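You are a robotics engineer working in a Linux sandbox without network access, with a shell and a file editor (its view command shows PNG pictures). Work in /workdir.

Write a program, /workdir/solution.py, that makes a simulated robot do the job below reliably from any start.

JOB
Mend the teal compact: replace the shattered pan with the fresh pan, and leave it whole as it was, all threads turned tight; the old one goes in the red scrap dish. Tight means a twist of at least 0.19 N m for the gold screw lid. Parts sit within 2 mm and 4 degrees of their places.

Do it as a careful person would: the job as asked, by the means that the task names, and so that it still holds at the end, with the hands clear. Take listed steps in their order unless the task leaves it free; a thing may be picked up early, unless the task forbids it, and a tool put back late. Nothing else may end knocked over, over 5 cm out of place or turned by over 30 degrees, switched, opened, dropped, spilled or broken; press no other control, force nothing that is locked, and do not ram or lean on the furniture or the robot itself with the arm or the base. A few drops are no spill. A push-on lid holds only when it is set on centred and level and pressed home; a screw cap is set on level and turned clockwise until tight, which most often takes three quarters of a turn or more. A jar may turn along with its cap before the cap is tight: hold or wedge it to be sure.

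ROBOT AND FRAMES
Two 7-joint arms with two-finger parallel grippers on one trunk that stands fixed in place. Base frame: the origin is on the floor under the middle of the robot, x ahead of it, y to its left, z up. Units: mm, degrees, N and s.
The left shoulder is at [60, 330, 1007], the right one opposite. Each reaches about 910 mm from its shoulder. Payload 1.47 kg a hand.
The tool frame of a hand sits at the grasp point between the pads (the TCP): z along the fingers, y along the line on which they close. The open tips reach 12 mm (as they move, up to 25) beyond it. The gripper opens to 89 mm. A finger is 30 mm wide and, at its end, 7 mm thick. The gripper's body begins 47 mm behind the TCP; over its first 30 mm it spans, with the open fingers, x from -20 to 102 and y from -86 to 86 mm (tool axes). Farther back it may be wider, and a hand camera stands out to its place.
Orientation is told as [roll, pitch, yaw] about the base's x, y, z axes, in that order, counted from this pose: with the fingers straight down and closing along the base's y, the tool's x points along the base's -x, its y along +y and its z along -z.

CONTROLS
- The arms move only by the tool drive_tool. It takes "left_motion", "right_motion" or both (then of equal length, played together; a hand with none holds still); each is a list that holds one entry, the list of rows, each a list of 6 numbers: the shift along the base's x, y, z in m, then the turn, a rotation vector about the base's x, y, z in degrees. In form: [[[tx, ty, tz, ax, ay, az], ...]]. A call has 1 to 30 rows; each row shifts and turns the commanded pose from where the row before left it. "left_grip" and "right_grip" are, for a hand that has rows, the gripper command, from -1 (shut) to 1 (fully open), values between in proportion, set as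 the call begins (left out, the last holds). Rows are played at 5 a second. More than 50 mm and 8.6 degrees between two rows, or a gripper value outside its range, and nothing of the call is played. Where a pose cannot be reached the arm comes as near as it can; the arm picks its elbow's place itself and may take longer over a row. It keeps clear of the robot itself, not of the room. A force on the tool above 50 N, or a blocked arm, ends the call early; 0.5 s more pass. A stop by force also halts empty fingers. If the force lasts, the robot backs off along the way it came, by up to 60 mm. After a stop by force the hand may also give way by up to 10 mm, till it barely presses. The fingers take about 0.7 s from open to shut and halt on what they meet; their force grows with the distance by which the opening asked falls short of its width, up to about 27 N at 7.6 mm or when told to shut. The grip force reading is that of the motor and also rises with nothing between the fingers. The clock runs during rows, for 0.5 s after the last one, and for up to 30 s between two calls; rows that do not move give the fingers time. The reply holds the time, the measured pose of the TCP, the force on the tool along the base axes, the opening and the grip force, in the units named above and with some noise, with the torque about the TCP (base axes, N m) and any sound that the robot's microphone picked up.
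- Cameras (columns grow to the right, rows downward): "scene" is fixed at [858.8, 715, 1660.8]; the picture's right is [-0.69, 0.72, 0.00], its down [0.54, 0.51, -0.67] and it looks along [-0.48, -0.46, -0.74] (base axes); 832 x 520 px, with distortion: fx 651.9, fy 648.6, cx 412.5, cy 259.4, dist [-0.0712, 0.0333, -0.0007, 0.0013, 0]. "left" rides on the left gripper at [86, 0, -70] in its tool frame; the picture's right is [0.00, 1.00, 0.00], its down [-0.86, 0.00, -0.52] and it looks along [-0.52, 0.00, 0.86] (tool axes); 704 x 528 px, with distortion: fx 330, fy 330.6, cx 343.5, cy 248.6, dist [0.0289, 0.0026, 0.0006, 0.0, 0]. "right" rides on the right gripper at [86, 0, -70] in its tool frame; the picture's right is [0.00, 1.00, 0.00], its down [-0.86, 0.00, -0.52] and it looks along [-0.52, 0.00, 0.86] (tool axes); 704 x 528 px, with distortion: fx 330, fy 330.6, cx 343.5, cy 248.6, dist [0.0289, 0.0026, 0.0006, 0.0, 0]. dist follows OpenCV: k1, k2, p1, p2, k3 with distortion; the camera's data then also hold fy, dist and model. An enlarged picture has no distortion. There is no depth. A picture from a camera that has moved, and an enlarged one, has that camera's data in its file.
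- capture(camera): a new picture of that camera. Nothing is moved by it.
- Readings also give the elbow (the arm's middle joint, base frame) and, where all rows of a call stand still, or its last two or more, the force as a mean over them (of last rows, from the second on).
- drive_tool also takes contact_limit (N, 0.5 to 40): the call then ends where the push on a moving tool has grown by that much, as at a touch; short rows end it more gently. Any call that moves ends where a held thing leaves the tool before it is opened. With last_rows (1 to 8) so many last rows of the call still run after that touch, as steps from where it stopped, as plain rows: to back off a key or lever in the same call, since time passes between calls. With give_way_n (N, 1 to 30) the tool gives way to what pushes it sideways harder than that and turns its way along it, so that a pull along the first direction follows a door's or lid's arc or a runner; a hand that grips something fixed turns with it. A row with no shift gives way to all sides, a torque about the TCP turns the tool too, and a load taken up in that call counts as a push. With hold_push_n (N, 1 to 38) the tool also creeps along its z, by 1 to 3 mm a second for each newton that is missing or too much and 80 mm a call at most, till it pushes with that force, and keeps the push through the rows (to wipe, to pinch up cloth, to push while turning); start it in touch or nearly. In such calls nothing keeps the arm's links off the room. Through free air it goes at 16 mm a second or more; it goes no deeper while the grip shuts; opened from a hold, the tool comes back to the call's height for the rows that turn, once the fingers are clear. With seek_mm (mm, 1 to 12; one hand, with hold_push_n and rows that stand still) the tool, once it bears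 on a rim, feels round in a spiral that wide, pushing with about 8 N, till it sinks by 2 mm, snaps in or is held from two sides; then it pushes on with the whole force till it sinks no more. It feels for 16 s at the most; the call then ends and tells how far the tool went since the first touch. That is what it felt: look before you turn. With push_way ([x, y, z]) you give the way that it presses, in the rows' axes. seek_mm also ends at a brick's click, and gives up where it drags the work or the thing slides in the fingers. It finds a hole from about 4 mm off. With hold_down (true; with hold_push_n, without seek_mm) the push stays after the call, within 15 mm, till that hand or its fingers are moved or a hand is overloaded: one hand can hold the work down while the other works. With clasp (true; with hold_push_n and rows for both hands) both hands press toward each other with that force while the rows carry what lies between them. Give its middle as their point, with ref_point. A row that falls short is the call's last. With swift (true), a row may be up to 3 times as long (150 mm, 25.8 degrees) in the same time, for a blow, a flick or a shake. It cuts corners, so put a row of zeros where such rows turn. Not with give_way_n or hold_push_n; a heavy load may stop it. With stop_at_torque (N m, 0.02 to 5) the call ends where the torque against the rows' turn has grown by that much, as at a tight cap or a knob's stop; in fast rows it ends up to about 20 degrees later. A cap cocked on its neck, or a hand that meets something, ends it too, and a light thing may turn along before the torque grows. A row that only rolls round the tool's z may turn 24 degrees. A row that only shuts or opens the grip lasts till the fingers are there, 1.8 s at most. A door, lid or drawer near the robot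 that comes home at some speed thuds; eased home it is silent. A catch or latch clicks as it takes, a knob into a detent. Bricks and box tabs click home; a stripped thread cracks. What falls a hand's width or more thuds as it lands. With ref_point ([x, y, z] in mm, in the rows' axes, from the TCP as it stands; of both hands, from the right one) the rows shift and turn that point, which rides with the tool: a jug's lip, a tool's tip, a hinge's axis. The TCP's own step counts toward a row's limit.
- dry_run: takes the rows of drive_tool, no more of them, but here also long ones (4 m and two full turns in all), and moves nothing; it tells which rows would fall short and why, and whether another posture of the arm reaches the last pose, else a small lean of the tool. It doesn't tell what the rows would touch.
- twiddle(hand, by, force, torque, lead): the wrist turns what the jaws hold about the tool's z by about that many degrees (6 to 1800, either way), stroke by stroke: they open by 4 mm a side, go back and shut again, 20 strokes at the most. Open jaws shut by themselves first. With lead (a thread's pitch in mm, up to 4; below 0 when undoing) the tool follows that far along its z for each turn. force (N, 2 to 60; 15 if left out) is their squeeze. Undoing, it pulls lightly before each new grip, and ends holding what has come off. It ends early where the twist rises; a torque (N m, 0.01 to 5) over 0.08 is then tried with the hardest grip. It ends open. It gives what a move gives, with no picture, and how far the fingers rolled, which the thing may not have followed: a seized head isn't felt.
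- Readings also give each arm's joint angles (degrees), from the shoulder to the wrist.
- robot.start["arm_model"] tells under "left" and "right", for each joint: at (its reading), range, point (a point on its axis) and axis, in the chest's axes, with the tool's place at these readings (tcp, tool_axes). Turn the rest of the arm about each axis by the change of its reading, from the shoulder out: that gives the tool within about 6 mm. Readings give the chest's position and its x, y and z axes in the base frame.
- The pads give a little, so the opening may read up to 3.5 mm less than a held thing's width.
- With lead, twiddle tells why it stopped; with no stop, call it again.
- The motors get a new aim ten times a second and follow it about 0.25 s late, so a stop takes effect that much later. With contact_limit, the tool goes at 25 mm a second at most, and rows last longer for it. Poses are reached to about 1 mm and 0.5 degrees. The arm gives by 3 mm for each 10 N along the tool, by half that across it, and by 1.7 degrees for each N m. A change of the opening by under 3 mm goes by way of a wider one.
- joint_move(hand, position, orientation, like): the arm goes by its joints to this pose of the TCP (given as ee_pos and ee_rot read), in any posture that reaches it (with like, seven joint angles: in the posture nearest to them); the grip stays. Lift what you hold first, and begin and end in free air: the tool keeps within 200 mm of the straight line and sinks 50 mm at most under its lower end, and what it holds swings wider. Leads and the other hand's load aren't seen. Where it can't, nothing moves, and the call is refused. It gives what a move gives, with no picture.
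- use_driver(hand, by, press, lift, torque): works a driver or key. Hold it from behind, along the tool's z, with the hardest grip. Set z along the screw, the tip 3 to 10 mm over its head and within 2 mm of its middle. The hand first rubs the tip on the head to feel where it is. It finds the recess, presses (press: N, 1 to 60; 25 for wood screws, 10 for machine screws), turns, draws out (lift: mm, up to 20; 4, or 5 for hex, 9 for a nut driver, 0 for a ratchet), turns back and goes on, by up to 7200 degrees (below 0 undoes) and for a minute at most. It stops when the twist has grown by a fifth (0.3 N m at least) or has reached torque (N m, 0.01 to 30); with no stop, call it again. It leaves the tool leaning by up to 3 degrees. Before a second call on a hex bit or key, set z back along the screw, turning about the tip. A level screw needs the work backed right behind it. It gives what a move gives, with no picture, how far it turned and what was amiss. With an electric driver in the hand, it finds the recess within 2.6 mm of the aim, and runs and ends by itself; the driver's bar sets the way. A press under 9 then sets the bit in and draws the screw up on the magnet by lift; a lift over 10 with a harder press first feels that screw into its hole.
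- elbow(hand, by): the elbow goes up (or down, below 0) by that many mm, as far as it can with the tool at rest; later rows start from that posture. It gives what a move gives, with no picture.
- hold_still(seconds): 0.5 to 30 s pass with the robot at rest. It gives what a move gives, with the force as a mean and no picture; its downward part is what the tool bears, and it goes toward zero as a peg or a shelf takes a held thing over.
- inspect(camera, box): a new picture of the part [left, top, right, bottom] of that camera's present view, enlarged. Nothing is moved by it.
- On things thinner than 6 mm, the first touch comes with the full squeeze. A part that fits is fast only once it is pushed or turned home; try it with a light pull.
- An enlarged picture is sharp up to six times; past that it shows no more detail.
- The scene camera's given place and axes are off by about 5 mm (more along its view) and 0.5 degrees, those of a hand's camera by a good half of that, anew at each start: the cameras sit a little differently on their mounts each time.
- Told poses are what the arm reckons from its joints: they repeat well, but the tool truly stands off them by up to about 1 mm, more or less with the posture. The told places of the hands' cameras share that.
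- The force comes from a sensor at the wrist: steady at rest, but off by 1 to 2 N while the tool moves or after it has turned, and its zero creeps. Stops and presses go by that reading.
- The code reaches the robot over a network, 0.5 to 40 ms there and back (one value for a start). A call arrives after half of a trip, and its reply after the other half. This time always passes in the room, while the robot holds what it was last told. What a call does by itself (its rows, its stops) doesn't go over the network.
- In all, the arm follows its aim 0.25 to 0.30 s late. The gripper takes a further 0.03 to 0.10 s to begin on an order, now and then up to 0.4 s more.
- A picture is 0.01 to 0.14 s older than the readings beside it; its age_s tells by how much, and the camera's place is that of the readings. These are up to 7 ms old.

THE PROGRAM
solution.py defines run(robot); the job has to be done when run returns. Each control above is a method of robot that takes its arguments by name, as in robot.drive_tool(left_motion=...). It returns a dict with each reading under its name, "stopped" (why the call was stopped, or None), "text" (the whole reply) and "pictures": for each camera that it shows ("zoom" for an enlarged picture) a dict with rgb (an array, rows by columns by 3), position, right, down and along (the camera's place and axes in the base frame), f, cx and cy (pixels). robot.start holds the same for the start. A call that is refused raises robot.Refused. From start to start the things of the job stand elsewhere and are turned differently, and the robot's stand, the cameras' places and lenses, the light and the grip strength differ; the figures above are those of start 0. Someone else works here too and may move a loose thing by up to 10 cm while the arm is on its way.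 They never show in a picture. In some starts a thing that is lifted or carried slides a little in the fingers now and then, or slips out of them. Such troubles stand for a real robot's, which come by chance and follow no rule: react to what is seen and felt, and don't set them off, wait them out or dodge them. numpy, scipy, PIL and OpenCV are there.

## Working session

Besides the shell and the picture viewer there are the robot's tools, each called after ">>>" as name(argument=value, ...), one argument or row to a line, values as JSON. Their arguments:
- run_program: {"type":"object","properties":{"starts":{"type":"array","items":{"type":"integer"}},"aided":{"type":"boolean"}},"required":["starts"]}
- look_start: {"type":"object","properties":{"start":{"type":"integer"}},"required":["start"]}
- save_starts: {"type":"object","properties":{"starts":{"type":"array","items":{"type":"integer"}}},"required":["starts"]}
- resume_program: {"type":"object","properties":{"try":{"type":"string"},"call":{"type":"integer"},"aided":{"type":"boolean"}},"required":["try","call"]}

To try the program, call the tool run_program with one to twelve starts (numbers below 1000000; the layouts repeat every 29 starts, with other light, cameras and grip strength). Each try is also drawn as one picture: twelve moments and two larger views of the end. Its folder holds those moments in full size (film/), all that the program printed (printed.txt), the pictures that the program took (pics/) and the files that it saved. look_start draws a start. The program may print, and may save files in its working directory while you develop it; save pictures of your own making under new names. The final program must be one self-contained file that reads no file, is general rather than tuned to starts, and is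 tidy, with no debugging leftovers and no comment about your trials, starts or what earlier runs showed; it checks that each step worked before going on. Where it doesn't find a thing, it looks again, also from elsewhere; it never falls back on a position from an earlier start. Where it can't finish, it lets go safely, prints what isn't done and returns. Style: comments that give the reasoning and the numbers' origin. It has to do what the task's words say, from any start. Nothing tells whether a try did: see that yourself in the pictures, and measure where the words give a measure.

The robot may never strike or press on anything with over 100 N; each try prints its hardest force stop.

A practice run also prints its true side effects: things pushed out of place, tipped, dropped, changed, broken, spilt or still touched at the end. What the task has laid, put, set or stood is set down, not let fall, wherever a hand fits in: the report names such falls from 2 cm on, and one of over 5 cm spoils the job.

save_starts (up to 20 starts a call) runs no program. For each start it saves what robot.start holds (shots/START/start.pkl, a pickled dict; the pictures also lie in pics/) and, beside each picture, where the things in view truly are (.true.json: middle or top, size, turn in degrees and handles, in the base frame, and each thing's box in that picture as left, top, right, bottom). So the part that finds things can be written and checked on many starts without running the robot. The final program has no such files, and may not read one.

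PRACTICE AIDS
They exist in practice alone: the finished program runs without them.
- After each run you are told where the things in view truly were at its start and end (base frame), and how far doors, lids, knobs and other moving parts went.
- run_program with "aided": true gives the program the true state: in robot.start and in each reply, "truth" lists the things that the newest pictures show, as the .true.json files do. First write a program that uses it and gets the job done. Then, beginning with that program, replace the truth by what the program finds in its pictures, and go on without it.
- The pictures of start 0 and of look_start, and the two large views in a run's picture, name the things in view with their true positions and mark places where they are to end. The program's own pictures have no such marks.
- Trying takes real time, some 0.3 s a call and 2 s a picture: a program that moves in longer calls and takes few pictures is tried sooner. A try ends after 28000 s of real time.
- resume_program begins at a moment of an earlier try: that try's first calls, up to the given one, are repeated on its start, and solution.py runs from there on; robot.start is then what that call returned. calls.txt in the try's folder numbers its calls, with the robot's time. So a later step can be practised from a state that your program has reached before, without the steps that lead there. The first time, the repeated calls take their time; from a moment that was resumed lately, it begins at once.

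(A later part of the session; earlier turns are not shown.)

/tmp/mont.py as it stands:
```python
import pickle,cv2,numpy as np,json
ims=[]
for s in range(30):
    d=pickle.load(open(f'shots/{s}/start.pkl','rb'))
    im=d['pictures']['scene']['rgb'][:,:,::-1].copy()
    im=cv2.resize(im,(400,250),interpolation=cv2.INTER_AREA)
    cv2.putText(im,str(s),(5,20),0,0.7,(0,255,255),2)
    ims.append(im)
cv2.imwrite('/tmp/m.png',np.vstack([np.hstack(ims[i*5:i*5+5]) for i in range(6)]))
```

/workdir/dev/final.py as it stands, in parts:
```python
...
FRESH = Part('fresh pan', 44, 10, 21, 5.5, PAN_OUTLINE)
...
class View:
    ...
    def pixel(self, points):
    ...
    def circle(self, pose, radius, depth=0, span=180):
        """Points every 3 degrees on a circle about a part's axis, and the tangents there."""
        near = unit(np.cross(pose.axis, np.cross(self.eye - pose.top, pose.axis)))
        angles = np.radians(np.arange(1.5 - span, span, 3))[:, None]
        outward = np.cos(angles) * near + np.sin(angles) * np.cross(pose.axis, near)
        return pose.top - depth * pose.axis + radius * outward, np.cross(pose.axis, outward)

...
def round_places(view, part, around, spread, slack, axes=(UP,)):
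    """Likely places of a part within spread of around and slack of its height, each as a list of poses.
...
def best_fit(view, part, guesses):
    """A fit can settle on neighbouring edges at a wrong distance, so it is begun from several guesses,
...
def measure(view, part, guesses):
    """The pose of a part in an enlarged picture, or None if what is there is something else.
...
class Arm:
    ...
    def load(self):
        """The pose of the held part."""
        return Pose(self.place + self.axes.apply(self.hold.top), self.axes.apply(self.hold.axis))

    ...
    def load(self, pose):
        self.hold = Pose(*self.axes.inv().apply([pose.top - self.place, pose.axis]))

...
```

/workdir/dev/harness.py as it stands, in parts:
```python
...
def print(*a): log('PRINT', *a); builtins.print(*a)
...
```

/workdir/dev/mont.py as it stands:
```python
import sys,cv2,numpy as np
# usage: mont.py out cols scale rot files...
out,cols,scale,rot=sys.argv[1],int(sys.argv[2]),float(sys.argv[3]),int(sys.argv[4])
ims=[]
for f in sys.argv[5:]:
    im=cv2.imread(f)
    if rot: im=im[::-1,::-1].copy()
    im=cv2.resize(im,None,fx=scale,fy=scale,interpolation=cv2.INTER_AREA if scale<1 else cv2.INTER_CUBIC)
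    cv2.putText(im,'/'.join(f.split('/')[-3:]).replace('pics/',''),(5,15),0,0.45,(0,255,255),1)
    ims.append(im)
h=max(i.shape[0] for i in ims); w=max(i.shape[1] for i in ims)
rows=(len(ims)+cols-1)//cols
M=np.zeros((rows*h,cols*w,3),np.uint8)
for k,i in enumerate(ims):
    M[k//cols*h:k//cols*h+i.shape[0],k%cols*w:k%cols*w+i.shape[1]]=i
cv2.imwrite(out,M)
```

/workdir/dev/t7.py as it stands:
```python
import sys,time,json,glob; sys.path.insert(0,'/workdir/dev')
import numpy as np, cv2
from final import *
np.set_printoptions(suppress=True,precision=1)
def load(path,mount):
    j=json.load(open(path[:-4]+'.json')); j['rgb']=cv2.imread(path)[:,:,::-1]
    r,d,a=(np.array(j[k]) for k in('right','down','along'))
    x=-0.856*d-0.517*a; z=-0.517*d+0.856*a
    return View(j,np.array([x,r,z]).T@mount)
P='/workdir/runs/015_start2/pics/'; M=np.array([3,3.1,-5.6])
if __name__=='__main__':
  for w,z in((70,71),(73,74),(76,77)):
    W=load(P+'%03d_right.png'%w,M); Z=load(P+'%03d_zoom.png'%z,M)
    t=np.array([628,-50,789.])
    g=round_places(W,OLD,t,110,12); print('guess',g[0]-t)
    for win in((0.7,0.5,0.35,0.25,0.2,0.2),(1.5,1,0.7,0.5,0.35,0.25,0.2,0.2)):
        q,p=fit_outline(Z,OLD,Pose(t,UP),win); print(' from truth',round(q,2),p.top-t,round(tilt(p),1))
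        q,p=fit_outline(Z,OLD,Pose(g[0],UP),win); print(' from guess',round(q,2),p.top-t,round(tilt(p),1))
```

>>> run_program(
  starts=[3,7,13,14,15,16,17,18],
  aided=true,
)

```text
start 3: the program ran to its end; ended at 99 s after 73 calls; force stops 0; side effects: none; picture: runs/020_start3/film.png
truly, at the start (base frame, mm): fresh pan middle [628.0, 165.0, 780.0], turned -90.0 degrees; gold screw lid middle [628.0, 50.0, 786.0], turned -90.0 degrees; shattered pan middle [628.0, 50.0, 784.0], turned -90.0 degrees; scrap dish top [616.0, -75.0, 772.0], turned -90.0 degrees; small work board middle [588.0, 50.0, 767.0], turned -90.0 degrees; red scrap dish middle [616.0, -75.0, 776.0], turned -90.0 degrees; teal compact middle [628.0, 50.0, 775.0], turned -90.0 degrees
truly, at the end (base frame, mm): fresh pan middle [621.0, 165.0, 780.0], turned -88.0 degrees; gold screw lid middle [624.0, 50.0, 788.0], turned -65.0 degrees; shattered pan middle [624.0, 50.0, 784.0], turned -88.0 degrees; scrap dish top [617.0, -75.0, 772.0], turned -88.0 degrees; red scrap dish middle [617.0, -75.0, 776.0], turned -88.0 degrees; small work board middle [584.0, 48.0, 767.0], turned -88.0 degrees; teal compact middle [624.0, 50.0, 775.0], turned -88.0 degrees
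truly, parts that move: palette lid turns from 0 (shut) to 180 (open) degrees: 180 at the start, 180 to 180 on the way, 180 at the end
While trying to take off the gold lid: the gold lid left the fingers.
Stopped: the lid is locked. Not done: take off the gold lid; put the shattered pan in the red dish; set the fresh pan into the compact; screw the gold lid on tight.

start 7: the program ran to its end; ended at 315 s after 247 calls; force stops 0; side effects: none; picture: runs/020_start7/film.png
truly, at the start (base frame, mm): fresh pan middle [678.0, 65.0, 780.0], turned -90.0 degrees; gold screw lid middle [678.0, -50.0, 786.0], turned -90.0 degrees; shattered pan middle [678.0, -50.0, 784.0], turned -90.0 degrees; scrap dish top [666.0, -175.0, 772.0], turned -90.0 degrees; red scrap dish middle [666.0, -175.0, 776.0], turned -90.0 degrees; small work board middle [638.0, -50.0, 767.0], turned -90.0 degrees
truly, at the end (base frame, mm): fresh pan middle [678.0, -51.0, 784.0], turned -96.0 degrees; gold screw lid middle [678.0, -50.0, 786.0], turned -96.0 degrees; shattered pan middle [668.0, -175.0, 777.0], turned -88.0 degrees; scrap dish top [666.0, -175.0, 772.0], turned -90.0 degrees; red scrap dish middle [666.0, -175.0, 776.0], turned -90.0 degrees; small work board middle [638.0, -50.0, 767.0], turned -90.0 degrees; teal compact middle [678.0, -50.0, 775.0], turned -91.0 degrees
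truly, parts that move: palette lid turns from 0 (shut) to 180 (open) degrees: 180 at the start, 180 to 180 on the way, 180 at the end
While trying to take off the gold lid: the gold lid left the fingers.
While trying to set the fresh pan into the compact: the fresh pan left the fingers.
While trying to screw the gold lid on tight: the gold lid left the fingers.

start 13: the program ran to its end; ended at 252 s after 208 calls; force stops 0; side effects: none; picture: runs/020_start13/film.png
truly, at the start (base frame, mm): fresh pan middle [678.0, 65.0, 780.0], turned -90.0 degrees; gold screw lid middle [678.0, -50.0, 786.0], turned -90.0 degrees; shattered pan middle [678.0, -50.0, 784.0], turned -90.0 degrees; scrap dish top [666.0, -175.0, 772.0], turned -90.0 degrees; red scrap dish middle [666.0, -175.0, 776.0], turned -90.0 degrees; small work board middle [638.0, -50.0, 767.0], turned -90.0 degrees; teal compact middle [678.0, -50.0, 775.0], turned -90.0 degrees
truly, at the end (base frame, mm): fresh pan middle [678.0, -51.0, 784.0], turned -93.0 degrees; gold screw lid middle [678.0, -50.0, 786.0], turned 159.0 degrees; shattered pan middle [663.0, -158.0, 777.0], turned -90.0 degrees; scrap dish top [666.0, -175.0, 772.0], turned -90.0 degrees; red scrap dish middle [666.0, -175.0, 776.0], turned -90.0 degrees; small work board middle [638.0, -50.0, 767.0], turned -90.0 degrees; teal compact middle [678.0, -50.0, 775.0], turned -91.0 degrees
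truly, parts that move: palette lid turns from 0 (shut) to 180 (open) degrees: 180 at the start, 180 to 180 on the way, 180 at the end
While trying to take off the gold lid: the gold lid left the fingers.
While trying to put the shattered pan in the red dish: the shattered pan left the fingers.
While trying to set the fresh pan into the compact: the fresh pan left the fingers.

start 14: the program ran to its end; ended at 266 s after 221 calls; force stops 0; side effects: none; picture: runs/020_start14/film.png
truly, at the start (base frame, mm): fresh pan middle [628.0, 65.0, 780.0], turned -90.0 degrees; gold screw lid middle [628.0, -50.0, 786.0], turned -90.0 degrees; shattered pan middle [628.0, -50.0, 784.0], turned -90.0 degrees; scrap dish top [616.0, -175.0, 772.0], turned -90.0 degrees; red scrap dish middle [616.0, -175.0, 776.0], turned -90.0 degrees; small work board middle [588.0, -50.0, 767.0], turned -90.0 degrees; teal compact middle [628.0, -50.0, 775.0], turned -90.0 degrees
truly, at the end (base frame, mm): fresh pan middle [628.0, -51.0, 784.0], turned -93.0 degrees; gold screw lid middle [628.0, -51.0, 786.0], turned 137.0 degrees; shattered pan middle [618.0, -177.0, 777.0], turned -89.0 degrees; scrap dish top [616.0, -176.0, 772.0], turned -90.0 degrees; red scrap dish middle [616.0, -176.0, 776.0], turned -90.0 degrees; small work board middle [588.0, -51.0, 767.0], turned -90.0 degrees; teal compact middle [628.0, -51.0, 775.0], turned -91.0 degrees
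truly, parts that move: palette lid turns from 0 (shut) to 180 (open) degrees: 180 at the start, 180 to 180 on the way, 180 at the end
While trying to set the fresh pan into the compact: the fresh pan left the fingers.
While trying to screw the gold lid on tight: the gold lid left the fingers.
While trying to screw the gold lid on tight: the gold lid left the fingers.

start 15: the program ran to its end; ended at 267 s after 229 calls; force stops 0; side effects: none; picture: runs/020_start15/film.png
truly, at the start (base frame, mm): fresh pan middle [628.0, 165.0, 780.0], turned -90.0 degrees; gold screw lid middle [628.0, 50.0, 786.0], turned -90.0 degrees; shattered pan middle [628.0, 50.0, 784.0], turned -90.0 degrees; scrap dish top [616.0, -75.0, 772.0], turned -90.0 degrees; small work board middle [588.0, 50.0, 767.0], turned -90.0 degrees; teal compact middle [628.0, 50.0, 775.0], turned -90.0 degrees; red scrap dish middle [616.0, -75.0, 776.0], turned -90.0 degrees
truly, at the end (base frame, mm): fresh pan middle [628.0, 52.0, 784.0], turned -91.0 degrees; gold screw lid middle [628.0, 52.0, 786.0], turned 72.0 degrees; shattered pan middle [618.0, -75.0, 777.0], turned -90.0 degrees; scrap dish top [616.0, -73.0, 772.0], turned -90.0 degrees; red scrap dish middle [616.0, -73.0, 776.0], turned -90.0 degrees; small work board middle [588.0, 52.0, 767.0], turned -90.0 degrees; teal compact middle [628.0, 52.0, 775.0], turned -91.0 degrees
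truly, parts that move: palette lid turns from 0 (shut) to 180 (open) degrees: 180 at the start, 180 to 180 on the way, 180 at the end
While trying to take off the gold lid: the gold lid left the fingers.
While trying to take off the gold lid: the gold lid left the fingers.
While trying to screw the gold lid on tight: the gold lid left the fingers.

start 16: the program ran to its end; ended at 234 s after 192 calls; force stops 0; side effects: none; picture: runs/020_start16/film.png
truly, at the start (base frame, mm): fresh pan middle [628.0, 115.0, 780.0], turned -90.0 degrees; gold screw lid middle [628.0, 0.0, 786.0], turned -90.0 degrees; shattered pan middle [628.0, 0.0, 784.0], turned -90.0 degrees; scrap dish top [616.0, -125.0, 772.0], turned -90.0 degrees; red scrap dish middle [616.0, -125.0, 776.0], turned -90.0 degrees; small work board middle [588.0, 0.0, 767.0], turned -90.0 degrees; teal compact middle [628.0, 0.0, 775.0], turned -90.0 degrees
truly, at the end (base frame, mm): fresh pan middle [629.0, -1.0, 784.0], turned -90.0 degrees; gold screw lid middle [629.0, -1.0, 786.0], turned 108.0 degrees; shattered pan middle [619.0, -125.0, 777.0], turned -84.0 degrees; scrap dish top [617.0, -126.0, 772.0], turned -90.0 degrees; red scrap dish middle [617.0, -126.0, 776.0], turned -90.0 degrees; small work board middle [589.0, 0.0, 767.0], turned -90.0 degrees
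truly, parts that move: palette lid turns from 0 (shut) to 180 (open) degrees: 180 at the start, 180 to 180 on the way, 180 at the end
While trying to take off the gold lid: the gold lid left the fingers.
While trying to take off the gold lid: the gold lid left the fingers.
While trying to put the shattered pan in the red dish: the shattered pan left the fingers.

start 17: the program ran to its end; ended at 300 s after 251 calls; force stops 0; side effects: none; picture: runs/020_start17/film.png
truly, at the start (base frame, mm): fresh pan middle [678.0, 115.0, 780.0], turned -90.0 degrees; gold screw lid middle [678.0, 0.0, 786.0], turned -90.0 degrees; shattered pan middle [678.0, 0.0, 784.0], turned -90.0 degrees; scrap dish top [666.0, -125.0, 772.0], turned -90.0 degrees; red scrap dish middle [666.0, -125.0, 776.0], turned -90.0 degrees; small work board middle [638.0, 0.0, 767.0], turned -90.0 degrees; teal compact middle [678.0, 0.0, 775.0], turned -90.0 degrees
truly, at the end (base frame, mm): fresh pan middle [679.0, -1.0, 784.0], turned -86.0 degrees; gold screw lid middle [678.0, 0.0, 786.0], turned 97.0 degrees; shattered pan middle [664.0, -149.0, 777.0], turned -87.0 degrees; scrap dish top [666.0, -125.0, 772.0], turned -90.0 degrees; red scrap dish middle [666.0, -125.0, 776.0], turned -90.0 degrees
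truly, parts that move: palette lid turns from 0 (shut) to 180 (open) degrees: 180 at the start, 180 to 180 on the way, 180 at the end
While trying to put the shattered pan in the red dish: the shattered pan left the fingers.
While trying to put the shattered pan in the red dish: the shattered pan left the fingers.
While trying to set the fresh pan into the compact: the fresh pan left the fingers.
While trying to set the fresh pan into the compact: a finger met something beside the fresh pan.

start 18: the program ran to its end; ended at 254 s after 217 calls; force stops 0; side effects: none; picture: runs/020_start18/film.png
truly, at the start (base frame, mm): fresh pan middle [628.0, 65.0, 780.0], turned -90.0 degrees; gold screw lid middle [628.0, -50.0, 786.0], turned -90.0 degrees; shattered pan middle [628.0, -50.0, 784.0], turned -90.0 degrees; scrap dish top [616.0, -175.0, 772.0], turned -90.0 degrees; small work board middle [588.0, -50.0, 767.0], turned -90.0 degrees; teal compact middle [628.0, -50.0, 775.0], turned -90.0 degrees; red scrap dish middle [616.0, -175.0, 776.0], turned -90.0 degrees
truly, at the end (base frame, mm): fresh pan middle [629.0, -50.0, 784.0], turned -91.0 degrees; gold screw lid middle [628.0, -50.0, 786.0], turned 125.0 degrees; shattered pan middle [618.0, -173.0, 777.0], turned -89.0 degrees; scrap dish top [616.0, -175.0, 772.0], turned -90.0 degrees; red scrap dish middle [616.0, -175.0, 776.0], turned -90.0 degrees; small work board middle [588.0, -50.0, 767.0], turned -90.0 degrees; teal compact middle [628.0, -50.0, 775.0], turned -91.0 degrees
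truly, parts that move: palette lid turns from 0 (shut) to 180 (open) degrees: 180 at the start, 180 to 180 on the way, 180 at the end
While trying to take off the gold lid: the gold lid left the fingers.
While trying to take off the gold lid: the gold lid left the fingers.
While trying to take off the gold lid: the gold lid left the fingers.
```

```bash
cd /workdir; grep -A22 "FAULT" runs/020_start3/log.txt | cut -c1-330 | tail -14; grep -h TEAL runs/020_*/log.txt | sort | awk '{print $2,$3}' | head -12 | tr '\n' ';'; echo; grep -B8 "finger met" runs/020_start17/log.txt | cut -c1-250
```

```text
61 r unscrew/close_in/settle 82.2 [623.7, 51.0, 836.8] [-0.1, -0.1, 163.7] F [0.5, -1.0, -0.7] T 0.01 gap 71.3  
62 r unscrew/close_in/settle 83.0 [622.5, 50.8, 835.6] [0.0, -0.1, 163.7] F [0.6, -1.4, -0.6] T -0.02 gap 71.3  
63 r unscrew/close_in/settle 83.8 [623.5, 50.8, 836.3] [0.0, 0.3, 163.7] F [0.6, -0.8, -0.1] T 0.0 gap 71.3  
64 r unscrew/close_in/feel_down 86.5 [624.1, 51.4, 805.2] [0.0, 0.3, 163.7] F [0.2, 0.1, 0.3] T 0.01 gap 71.3  
65 r close_in/grip/set_gap 88.2 [624.1, 51.4, 805.4] [0.0, 0.3, 163.7] F [0.1, 0.1, 0.4] T 0.01 gap 56.5 ['shatt [628.0, 50.0, 784.0] y-89.0 t0'] 
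66 r take_lid/unscrew/rise 89.0 [624.2, 51.4, 805.3] [0.0, 0.2, 163.7] F [0.4, -0.3, 1.9] T 0.0 gap 56.5  
67 r take_lid/unscrew/turn 91.3 [624.1, 51.8, 805.7] [-0.1, 0.1, 103.7] F [-0.1, 1.8, 3.7] T -0.01 gap 56.5 ['screw [624.0, 51.0, 789.0] y-69.0 t1', 'shatt [627.0, 50.0, 784.0] y-90.0 t0'] 
68 r take_lid/unscrew/turn 92.7 [623.6, 50.2, 804.1] [0.2, 0.3, 134.1] F [1.0, -0.5, 0.5] T -0.01 gap 56.9 ['fresh [621.0, 165.0, 780.0] y-88.0 t0', 'screw [624.0, 50.0, 788.0] y-65.0 t0', 'shatt [624.0, 50.0, 784.0] y-88.0 t0', 'teal [624.0, 50.0, 775.0] y-88.0 t0', 'work [584.0, 48.0, 767.0] y-88.0 t0', 'scrap [617.0, -75.0, 7
PRINT Stopped: the lid is locked. Not done: take off the gold lid; put the shattered pan in the red dish; set the fresh pan into the compact; screw the gold lid on tight.
69 r stand_back/put_down_here/feel_down 93.9 [623.6, 50.2, 804.0] [0.2, 0.3, 134.1] F [0.1, 0.1, 0.5] T -0.01 gap 56.9  stopped in row 3 (right hand): the force on the tool changed by as much as was asked; the commanded pose now lies on the row's line, as far along as t
70 r let_go/release/set_gap 94.8 [623.6, 50.1, 804.0] [0.2, 0.3, 134.1] F [-0.1, 0.1, -0.4] T 0.0 gap 70.9  
71 r put_down_here/let_go/rise 95.7 [624.3, 50.5, 829.7] [-0.1, -0.1, 134.1] F [-0.5, 0.2, 0.5] T 0.0 gap 70.9  
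72 r stand_back/withdraw 96.7 [623.9, 50.0, 878.7] [-0.4, 0.0, 134.1] F [0.1, 0.2, -0.3] T 0.0 gap 70.9  
73 r stand_back/withdraw 99.4 [460.1, -330.1, 1036.8] [-0.3, -0.2, -180.0] F [0.0, -0.3, -0.5] T -0.01 gap 70.9  
0.44 gold;0.48 gold;0.56 gold;0.57 empty;0.61 gold;0.63 gold;0.64 gold;0.64 gold;0.65 gold;0.66 empty;0.66 gold;0.66 gold;
162 l let_go/release/set_gap 197.4 [626.0, 71.3, 799.0] [-0.4, -0.2, 81.5] F [0.0, 0.1, 0.0] T -0.01 gap 57.6 ['fresh [625.0, 70.0, 773.0] y-85.0 t0'] 
163 l lay_aside/let_go/rise 198.3 [626.4, 71.9, 824.4] [0.0, 0.0, 81.5] F [0.0, 0.1, -0.3] T -0.01 gap 57.6  
164 l locate/hover 199.1 [628.0, 72.4, 823.1] [0.1, 0.0, 81.5] F [0.0, 0.2, 0.2] T -0.02 gap 57.6  
  LOOK l fresh pan [626.4  70.4 778.1] tilt 0.2 err [1.4 0.4 0.1] q [0.76] mount [ 5.6 -0.9 -3.5]
167 l pick_up/locate/hover 202.7 [627.1, 71.3, 822.8] [0.3, 0.2, 170.5] F [0.7, 0.7, -0.7] T -0.02 gap 57.6  
  LOOK l fresh pan [627.5  70.9 778.6] tilt 0.2 err [2.5 0.9 0.6] q [0.87] mount [ 5.6 -0.9 -3.5]
170 l pick_up/close_in/settle 204.2 [627.9, 71.2, 823.1] [0.3, 0.2, 170.3] F [0.2, 0.9, -0.3] T -0.02 gap 57.6  
171 l pick_up/close_in/feel_down 206.6 [628.5, 71.8, 803.0] [0.4, 0.2, 170.3] F [-0.2, 0.4, 0.7] T 0.0 gap 57.6  stopped in row 9 (left hand): the force on the tool changed by as much as was asked; the commanded pose now lies on the row's line, as fa
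PRINT While trying to set the fresh pan into the compact: a finger met something beside the fresh pan.
```

```bash
cd /workdir; grep -o "'screw [^']*'" runs/020_start17/log.txt | sed -n '5,14p' | tr '\n' ' '; echo; sed -n '/^150 /,/^161 /p' runs/020_start17/log.txt | cut -c1-200;  sed -n '/^172 /,/^186 /p' runs/020_start17/log.txt | cut -c1-200; python3 - <<'E'
import json,glob
for f in sorted(glob.glob('/workdir/runs/020_start17/pics/*_left.json')):
    j=json.load(open(f)); print(f[-13:-5],[round(x) for x in j['position']],end='; ')
E
```

```text
'screw [634.0, -67.0, 801.0] y-12.0 t0' 'screw [590.0, -27.0, 801.0] y-12.0 t0' 'screw [589.0, -26.0, 801.0] y-12.0 t0' 'screw [590.0, -28.0, 801.0] y-12.0 t0' 'screw [591.0, -27.0, 801.0] y-12.0 t0' 'screw [591.0, -27.0, 781.0] y-12.0 t0' 'screw [591.0, -27.0, 775.0] y-12.0 t0' 'screw [591.0, -26.0, 775.0] y-12.0 t0' 'screw [591.0, -27.0, 775.0] y-12.0 t0' 'screw [593.0, -5.0, 775.0] y-14.0 t1' 
150 l pick_up/lift/rise 182.4 [684.3, 55.2, 824.8] [0.1, 0.0, 81.5] F [-0.3, -0.3, -0.4] T 0.01 gap 43.9 ['fresh [684.0, 54.0, 801.0] y-84.0 t8'] 
151 l lay_aside/stop_short_of/carry 184.3 [637.1, 130.5, 824.8] [0.1, 0.0, 81.5] F [-0.2, -0.4, 0.0] T 0.0 gap 43.9 ['fresh [637.0, 130.0, 802.0] y-84.0 t8'] 
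153 l lay_aside/set_down/carry 186.1 [629.3, 72.7, 824.6] [0.1, 0.0, 81.5] F [0.0, -0.4, -0.3] T 0.01 gap 43.9 ['fresh [629.0, 72.0, 801.0] y-84.0 t8'] 
  LOOK l fresh pan [630.5  74.3 805.1] tilt 7.0 err [ 1.5  2.3 -0.9] q [0.63, 0.64] mount [ 5.6 -0.9 -3.5]
156 l lay_aside/set_down/settle 190.0 [626.4, 71.5, 824.6] [0.1, 0.0, 81.5] F [-0.5, -0.3, 0.1] T 0.0 gap 43.9 ['fresh [626.0, 71.0, 801.0] y-84.0 t8'] 
157 l lay_aside/set_down/settle 190.8 [626.9, 71.0, 823.4] [0.1, 0.0, 81.5] F [-0.3, -0.7, -0.1] T 0.0 gap 43.9 ['fresh [627.0, 70.0, 800.0] y-84.0 t8'] 
158 l lay_aside/set_down/settle 191.5 [626.7, 70.8, 824.5] [0.1, 0.0, 81.5] F [-0.3, -0.5, -0.4] T 0.01 gap 43.9 ['fresh [626.0, 70.0, 801.0] y-84.0 t8'] 
159 l lay_aside/set_down/settle 192.4 [626.1, 71.4, 823.9] [-0.4, -0.2, 81.5] F [-0.2, -0.1, -0.2] T 0.0 gap 43.9 ['fresh [626.0, 71.0, 801.0] y-84.0 t8'] 
160 l lay_aside/set_down/feel_down 194.4 [625.7, 71.4, 803.9] [-0.4, -0.2, 81.5] F [0.1, -0.2, -0.2] T 0.01 gap 43.9 ['fresh [625.0, 71.0, 781.0] y-84.0 t8'] 
161 l lay_aside/set_down/feel_down 196.4 [626.0, 71.3, 799.0] [-0.4, -0.2, 81.5] F [0.1, 0.0, 0.1] T -0.01 gap 43.9 ['fresh [626.0, 71.0, 776.0] y-84.0 t8'] stopped in row 8 (left hand): the force on 
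172 l locate/hover/rise 207.5 [628.2, 71.8, 822.6] [-0.1, 0.0, 170.3] F [0.5, -0.3, 0.3] T 0.01 gap 57.6  
173 l locate/hover 208.2 [627.1, 70.3, 822.9] [-0.1, 0.0, 170.3] F [0.1, -0.2, 0.1] T 0.01 gap 57.6  
  LOOK l fresh pan [627.5  71.  778.4] tilt 0.1 err [2.5 1.  0.4] q [0.87] mount [ 5.6 -0.9 -3.5]
176 l pick_up/locate/hover 211.8 [626.6, 70.3, 823.3] [-0.4, -0.2, 80.4] F [-0.5, -0.8, 0.6] T 0.0 gap 57.6  
  LOOK l fresh pan [626.7  70.4 778.3] tilt 0.2 err [1.7 0.4 0.3] q [0.76] mount [ 5.6 -0.9 -3.5]
179 l pick_up/close_in/settle 213.2 [625.6, 69.9, 823.1] [-0.4, -0.2, 80.6] F [-0.6, -0.7, 0.3] T 0.01 gap 57.6  
180 l pick_up/close_in/settle 213.9 [626.8, 70.2, 823.1] [0.1, 0.1, 80.6] F [-0.7, -1.1, 0.3] T 0.01 gap 57.6  
181 l pick_up/close_in/feel_down 216.3 [627.0, 70.1, 796.6] [0.1, 0.1, 80.6] F [0.3, 0.2, 0.1] T 0.0 gap 57.6  
182 l close_in/grip/set_gap 218.0 [626.9, 70.1, 796.7] [0.1, 0.1, 80.6] F [0.1, 0.3, 0.3] T 0.02 gap 43.9 ['fresh [627.0, 70.0, 773.0] y-85.0 t0'] 
183 l pick_up/lift/rise 219.5 [626.6, 70.2, 822.0] [0.0, 0.1, 80.6] F [0.0, 0.3, 0.1] T -0.01 gap 43.9 ['fresh [627.0, 70.0, 798.0] y-85.0 t0'] 
184 l sight_compact/stop_short_of/carry 220.8 [688.6, 58.8, 821.6] [0.1, 0.0, 80.6] F [0.1, 0.0, 0.0] T 0.0 gap 43.9 ['fresh [688.0, 59.0, 798.0] y-85.0 t0'] 
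  LOOK l empty compact [678.2   0.2 781.3] tilt 0.3 err [ 1.2  0.2 -0.7] q [0.81] mount [ 5.6 -0.9 -3.5]
187 l seat_fresh_pan/set_down/carry 222.5 [678.7, -0.6, 820.8] [0.1, 0.0, 80.6] F [0.1, 0.1, -0.1] T 0.01 gap 43.9 ['fresh [678.0, 0.0, 797.0] y-85.0 t0'] 
189 inspect ['fresh [678.0, -1.0, 798.0] y-85.0 t0']
  LOOK l fresh pan [679.7   0.8 801.8] tilt 0.9 err [ 1.7  1.8 -1.2] q [0.59, 0.41] mount [ 5.6 -0.9 -3.5]
190 l seat_fresh_pan/set_down/settle 225.1 [678.0, -1.2, 821.9] [0.0, 0.1, 80.6] F [-0.2, 0.6, -0.5] T 0.01 gap 43.9  
191 l seat_fresh_pan/set_down/settle 225.9 [676.7, -1.4, 821.0] [0.0, 0.0, 80.6] F [0.2, 0.1, -0.2] T 0.0 gap 43.9 ['fresh [676.0, -1.0, 797.0] y-85.0 t0'] 
192 l seat_fresh_pan/set_down/settle 226.6 [676.4, -1.4, 822.0] [0.0, 0.0, 80.6] F [0.2, 0.2, -0.2] T -0.01 gap 43.9 ['fresh [676.0, -1.0, 798.0] y-85.0 t0'] 
193 l seat_fresh_pan/set_down/settle 227.4 [677.6, -2.3, 821.8] [0.1, 0.0, 80.6] F [-0.3, 0.0, 0.0] T -0.01 gap 43.9 ['fresh [677.0, -2.0, 798.0] y-85.0 t0'] 
194 l seat_fresh_pan/set_down/feel_down 228.7 [678.0, -2.0, 813.3] [0.0, 0.0, 80.6] F [0.6, 0.3, -0.1] T 0.01 gap 43.9 ['fresh [678.0, -2.0, 789.0] y-85.0 t0'] 
195 l seat_fresh_pan/set_down/feel_down 230.3 [678.0, -1.6, 809.2] [0.1, 0.0, 80.6] F [0.1, 0.2, 0.1] T 0.0 gap 43.9 ['fresh [678.0, -1.0, 786.0] y-85.0 t1'] stopped in row 5 (left hand): the force on
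196 l let_go/release/set_gap 231.3 [678.0, -1.7, 809.2] [0.1, 0.0, 80.6] F [-0.1, -0.1, 0.4] T 0.0 gap 57.1 ['fresh [677.0, 0.0, 784.0] y-84.0 t0'] 
197 l seat_fresh_pan/let_go/rise 232.2 [678.5, -1.9, 835.1] [0.0, 0.0, 80.6] F [0.0, -0.2, 0.3] T -0.01 gap 57.1  
198 l locate/hover 233.0 [678.1, 0.6, 830.7] [0.1, 0.0, 80.6] F [-0.2, -0.2, 0.2] T 0.0 gap 57.1  
  LOOK l fresh pan [678.5   0.  789.3] tilt 0.2 err [1.5 0.  0.3] q [0.81] mount [ 5.6 -0.9 -3.5]
201 l pick_up/locate/hover 237.1 [591.2, -25.8, 823.0] [-0.2, 0.0, -168.8] F [1.0, 0.5, -0.2] T 0.0 gap 71.3  
  LOOK l gold lid [597.7  30.9 781.8] tilt 0.2 err [ 2.7  0.9 -0.2] q [0.84] mount [ 5.6 -0.9 -3.5]
204 l pick_up/locate/hover 239.4 [596.9, 30.4, 824.6] [-0.3, 0.1, 165.9] F [0.5, 0.5, -0.3] T -0.01 gap 71.3  
  LOOK l gold lid [597.1  30.5 781.6] tilt 0.2 err [ 2.1  0.5 -0.4] q [0.88] mount [ 5.6 -0.9 -3.5]
207 l pick_up/close_in/settle 240.9 [597.0, 30.1, 824.5] [-0.3, 0.1, 166.0] F [0.7, 0.2, -0.1] T -0.01 gap 71.3  
208 l pick_up/close_in/settle 241.7 [597.2, 30.2, 823.4] [0.4, -0.1, 166.0] F [0.7, 0.6, -0.3] T -0.01 gap 71.3  
209 l pick_up/close_in/feel_down 244.4 [597.2, 30.2, 792.2] [0.3, -0.1, 166.0] F [0.1, -0.4, 0.1] T 0.0 gap 71.3  
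210 l close_in/grip/set_gap 246.1 [597.0, 30.3, 792.9] [0.4, 0.0, 166.0] F [-0.2, 0.0, 0.2] T -0.01 gap 56.9  
211 l pick_up/lift/rise 247.6 [596.7, 30.5, 818.5] [0.4, -0.1, 166.0] F [-0.2, 0.0, -0.1] T 0.0 gap 56.9 ['screw [595.0, 30.0, 801.0] y-15.0 t0'] 
212 l sight_compact/stop_short_of/carry 248.4 [621.1, 15.1, 819.1] [0.3, 0.0, 166.0] F [0.4, -0.2, 0.3] T -0.02 gap 56.9 ['screw [619.0, 15.0, 801.0] y-15.0 t0'] 
214 inspect ['screw [618.0, 15.0, 800.0] y-15.0 t0']
  LOOK l fresh pan [679.1   0.3 789. ] tilt 0.4 err [2.1 0.3 0. ] q [0.9] mount [ 5.6 -0.9 -3.5]
215 l close_compact/set_down/carry 252.2 [678.8, 0.0, 819.6] [0.3, -0.2, -88.2] F [-0.6, -0.6, 0.7] T 0.0 gap 56.9 ['screw [678.0, -2.0, 801.0] y90.0 t0'] 
  LOOK l gold lid [679.5  -0.9 808.1] tilt 0.2 err [1.5 1.1 0.1] q [0.86] mount [ 5.6 -0.9 -3.5]
218 l close_compact/set_down/settle 253.4 [678.3, 1.9, 818.7] [0.2, -0.2, -88.3] F [-0.6, -0.9, 0.2] T 0.0 gap 56.9 ['screw [678.0, 0.0, 800.0] y90.0 t0'] 
219 l close_compact/set_down/settle 254.1 [678.4, 1.5, 818.7] [0.1, 0.3, -88.3] F [-0.5, -0.7, 0.3] T -0.01 gap 56.9 ['screw [678.0, 0.0, 800.0] y90.0 t1'] 
220 l close_compact/set_down/feel_down 255.3 [678.5, 1.2, 811.0] [0.1, 0.3, -88.3] F [0.2, 0.2, -0.1] T 0.0 gap 56.9 ['screw [678.0, -1.0, 793.0] y90.0 t1'] 
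221 l close_compact/set_down/feel_down 257.2 [678.4, 1.4, 806.7] [0.1, 0.3, -88.3] F [0.1, 0.1, 0.2] T 0.01 gap 56.9 ['fresh [678.0, -1.0, 784.0] y-85.0 t1', 'screw [678.0, 0.0, 789.0] y90.0 t1', 'tea
222 l close_compact/screw_down/rise 257.9 [678.8, 1.4, 806.8] [-0.3, 0.1, -88.3] F [-0.5, 0.1, 1.7] T 0.01 gap 56.9 ['fresh [679.0, -1.0, 784.0] y-85.0 t1'] 
223 l close_compact/screw_down/turn 266.5 [678.6, -0.4, 805.2] [0.2, 0.0, 62.0] F [-4.0, 0.4, 1.4] T 0.04 gap 56.9 ['fresh [679.0, 0.0, 784.0] y-85.0 t0', 'screw [678.0, 0.0, 787.0] y-119.0 t0', 'shat
224 l regrip/release/set_gap 267.8 [678.6, -0.2, 805.2] [0.2, 0.1, 61.9] F [-0.4, -0.3, 0.1] T -0.01 gap 70.8  
225 l close_compact/screw_down/regrip 268.6 [679.3, -0.1, 806.1] [-0.1, -0.3, 61.9] F [-0.2, -0.4, 0.2] T 0.0 gap 70.8  
226 l screw_down/regrip/turn 271.3 [679.1, -0.4, 806.4] [-0.1, -0.2, -87.5] F [0.3, -0.1, 0.0] T 0.0 gap 70.8  
227 l screw_down/regrip/settle 272.1 [679.0, -0.4, 806.4] [-0.1, -0.2, -87.8] F [0.1, -0.2, -0.3] T 0.0 gap 70.8  
228 l screw_down/regrip/settle 272.8 [679.2, 1.3, 803.4] [-0.1, -0.2, -87.8] F [0.1, -0.2, -0.2] T 0.0 gap 70.8  
229 l screw_down/regrip/settle 273.6 [679.0, 0.1, 804.8] [0.3, 0.4, -87.8] F [-0.4, 0.2, -0.2] T 0.0 gap 70.8  
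230 l regrip/grip/set_gap 275.1 [678.9, 0.1, 804.8] [0.2, 0.4, -87.8] F [0.1, 0.1, -0.1] T 0.0 gap 56.4  
231 l close_compact/screw_down/rise 275.8 [678.9, 0.1, 804.8] [0.2, 0.4, -87.8] F [-0.4, 0.3, 1.7] T -0.01 gap 56.4  
232 l close_compact/screw_down/turn 281.9 [678.2, 0.5, 803.7] [-0.1, 0.1, 142.2] F [-0.3, 1.4, 0.8] T -0.14 gap 56.4 ['fresh [678.0, 0.0, 784.0] y-84.0 t0', 'screw [678.0, 0.0, 786.0] y110.0 t0'] stop
233 l close_compact/screw_down/rise 282.7 [678.3, 0.5, 803.7] [-0.1, 0.0, 142.2] F [-2.1, 2.7, 2.2] T -0.04 gap 56.4 ['fresh [679.0, 0.0, 784.0] y-84.0 t0'] 
234 l close_compact/screw_down/turn 283.4 [678.5, 0.7, 803.7] [-0.1, 0.1, 140.7] F [0.0, 1.3, 2.0] T 0.11 gap 56.4  
235 l close_compact/screw_down/turn 284.2 [678.5, 0.6, 803.7] [-0.1, 0.0, 138.9] F [-2.4, 3.0, 2.7] T 0.17 gap 56.4  
236 l close_compact/screw_down/turn 284.9 [678.4, 0.6, 803.7] [-0.1, 0.0, 136.8] F [-0.6, 0.9, 2.1] T 0.19 gap 56.4  
237 l close_compact/screw_down/turn 285.7 [678.4, 0.6, 803.7] [0.0, 0.0, 134.8] F [-0.8, 1.4, 2.3] T 0.24 gap 56.4  
238 l close_compact/screw_down/turn 286.4 [678.3, 0.5, 803.7] [-0.1, 0.0, 132.9] F [-0.4, 1.2, 2.2] T 0.25 gap 56.4 ['fresh [679.0, -1.0, 784.0] y-86.0 t0'] 
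239 l close_compact/screw_down/turn 287.2 [678.4, 0.5, 803.6] [-0.1, 0.0, 130.8] F [0.3, 0.8, 2.1] T 0.27 gap 56.4  
240 l close_compact/screw_down/turn 287.9 [678.4, 0.6, 803.6] [-0.1, 0.0, 129.0] F [0.3, 0.6, 2.3] T 0.31 gap 56.4  
241 l let_go/release/set_gap 288.9 [678.3, 1.0, 802.3] [0.0, 0.0, 128.5] F [0.2, 0.6, 0.0] T 0.01 gap 70.3  
242 l close_compact/let_go/rise 289.8 [678.4, -0.0, 828.0] [-0.1, 0.1, 128.5] F [0.4, 0.2, -0.2] T 0.0 gap 70.3  
243 l locate/hover/rise 290.6 [678.2, 0.6, 837.1] [-0.1, 0.0, 128.5] F [0.5, 0.3, -0.7] T 0.0 gap 70.3  
244 l locate/hover 291.3 [679.2, -0.2, 837.0] [0.0, 0.0, 128.5] F [0.3, 0.2, -0.6] T 0.01 gap 70.3  
  LOOK l gold lid [679.7   0.3 792.7] tilt 0.1 err [ 1.7  0.3 -0.3] q [0.83] mount [ 5.6 -0.9 -3.5]
247 l overlook 294.9 [596.4, -125.4, 989.4] [0.1, 12.0, -179.9] F [0.9, 0.3, -0.3] T 0.01 gap 88.8  
  LOOK l shattered pan [ 666.5 -149.5  783.7] tilt 0.9 err [ 2.5 -0.5  1.7] q [0.93] mount [ 5.6 -0.9 -3.5]
250 l stand_back/withdraw 296.9 [596.5, -125.0, 1040.0] [0.2, 12.0, -179.9] F [0.7, 0.2, -0.1] T 0.0 gap 88.8  
251 l stand_back/withdraw 299.8 [460.1, 329.3, 1036.4] [-0.1, 0.1, -179.8] F [1.0, 0.6, -0.3] T 0.01 gap 88.8  
000_left [354, 145, 1134]; 126_left [720, 76, 903]; 128_left [720, 76, 903]; 131_left [720, 76, 903]; 135_left [720, 76, 903]; 138_left [755, -42, 904]; 142_left [638, -77, 904]; 145_left [673, 28, 896]; 156_left [677, -26, 891]; 164_left [677, -33, 893]; 167_left [678, -29, 893]; 170_left [673, -29, 893]; 178_left [625, 45, 895]; 180_left [617, -13, 894]; 192_left [616, -13, 893]; 196_left [713, 57, 893]; 202_left [713, 56, 892]; 205_left [613, -15, 893]; 214_left [676, -26, 892]; 217_left [666, -86, 891]; 229_left [665, -84, 900]; 232_left [677, -9, 893]; 236_left [682, 9, 894]; 244_left [706, -5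, 889]; 248_left [677, 86, 889]; 279_left [734, -68, 907]; 282_left [667, -125, 1076]; 
```

```bash
cd /workdir; cat > /tmp/t.py <<'E'
import sys,os,re; sys.path.insert(0,'/workdir/dev')
from t7 import *
# in-hand zooms of the fresh pan: camera near, fit ok
LAY={0:(678,100),1:(678,-50),2:(628,-50),3:(628,50),4:(628,0),5:(678,0)}
out=[]
for d in sorted(glob.glob('/workdir/runs/016_*')+glob.glob('/workdir/runs/020_start1[3-8]')):
    n=int(d.split('start')[1]); c=np.array([*LAY[n%29%6],803.])
    fs=sorted(glob.glob(d+'/pics/*.png'))
    for a,b in zip(fs,fs[1:]):
        if 'zoom' in a or 'scene' in a or 'zoom' not in b: continue
        Z=load(b,M*0)
        if not 885<Z.eye[2]<903 or np.linalg.norm(Z.pixel(c)-[352,264])>60: continue
        W=load(a,M*0); g=round_places(W,FRESH,c,20,12)
        if not g: continue
        p=measure(Z,FRESH,g[0])
        if p is None or p.top[2]<795: continue
        q,p=best_fit(Z,FRESH,g[0])
        im=cv2.imread(b)
        for e in FRESH.outline:
            for u in Z.pixel(Z.circle(p,*e[:3])[0])[::2]: cv2.circle(im,tuple(int(round(x*16)) for x in u),16,(255,0,255),-1,cv2.LINE_AA,4)
        f='/tmp/ih_%s_%s_%.2f.png'%(d[-7:],b[-12:-9],q); cv2.imwrite(f,im[80:450,130:580]); out.append((q,f,a,b))
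out.sort(); print([(round(o[0],2),o[3][14:]) for o in out]); open('/tmp/files','w').write(' '.join(o[1] for o in out[:4]+out[-2:]))
import pickle; pickle.dump(out,open('/tmp/ih.pkl','wb'))
E
python3 /tmp/t.py; python3 dev/mont.py /tmp/m.png 3 1.1 0 $(cat /tmp/files)
```

```text
[(np.float64(0.57), '020_start16/pics/178_zoom.png'), (np.float64(0.59), '020_start17/pics/218_zoom.png'), (np.float64(0.6), '020_start15/pics/220_zoom.png'), (np.float64(0.67), '020_start16/pics/154_zoom.png'), (np.float64(0.67), '016_start10/pics/142_zoom.png'), (np.float64(0.68), '016_start11/pics/137_zoom.png'), (np.float64(0.69), '016_start9/pics/140_zoom.png'), (np.float64(0.71), '020_start15/pics/156_zoom.png'), (np.float64(0.73), '016_start0/pics/119_zoom.png'), (np.float64(0.74), '016_start10/pics/169_zoom.png'), (np.float64(0.76), '020_start14/pics/139_zoom.png'), (np.float64(0.78), '016_start1/pics/141_zoom.png'), (np.float64(0.8), '016_start2/pics/136_zoom.png'), (np.float64(0.84), '020_start13/pics/171_zoom.png')]
```

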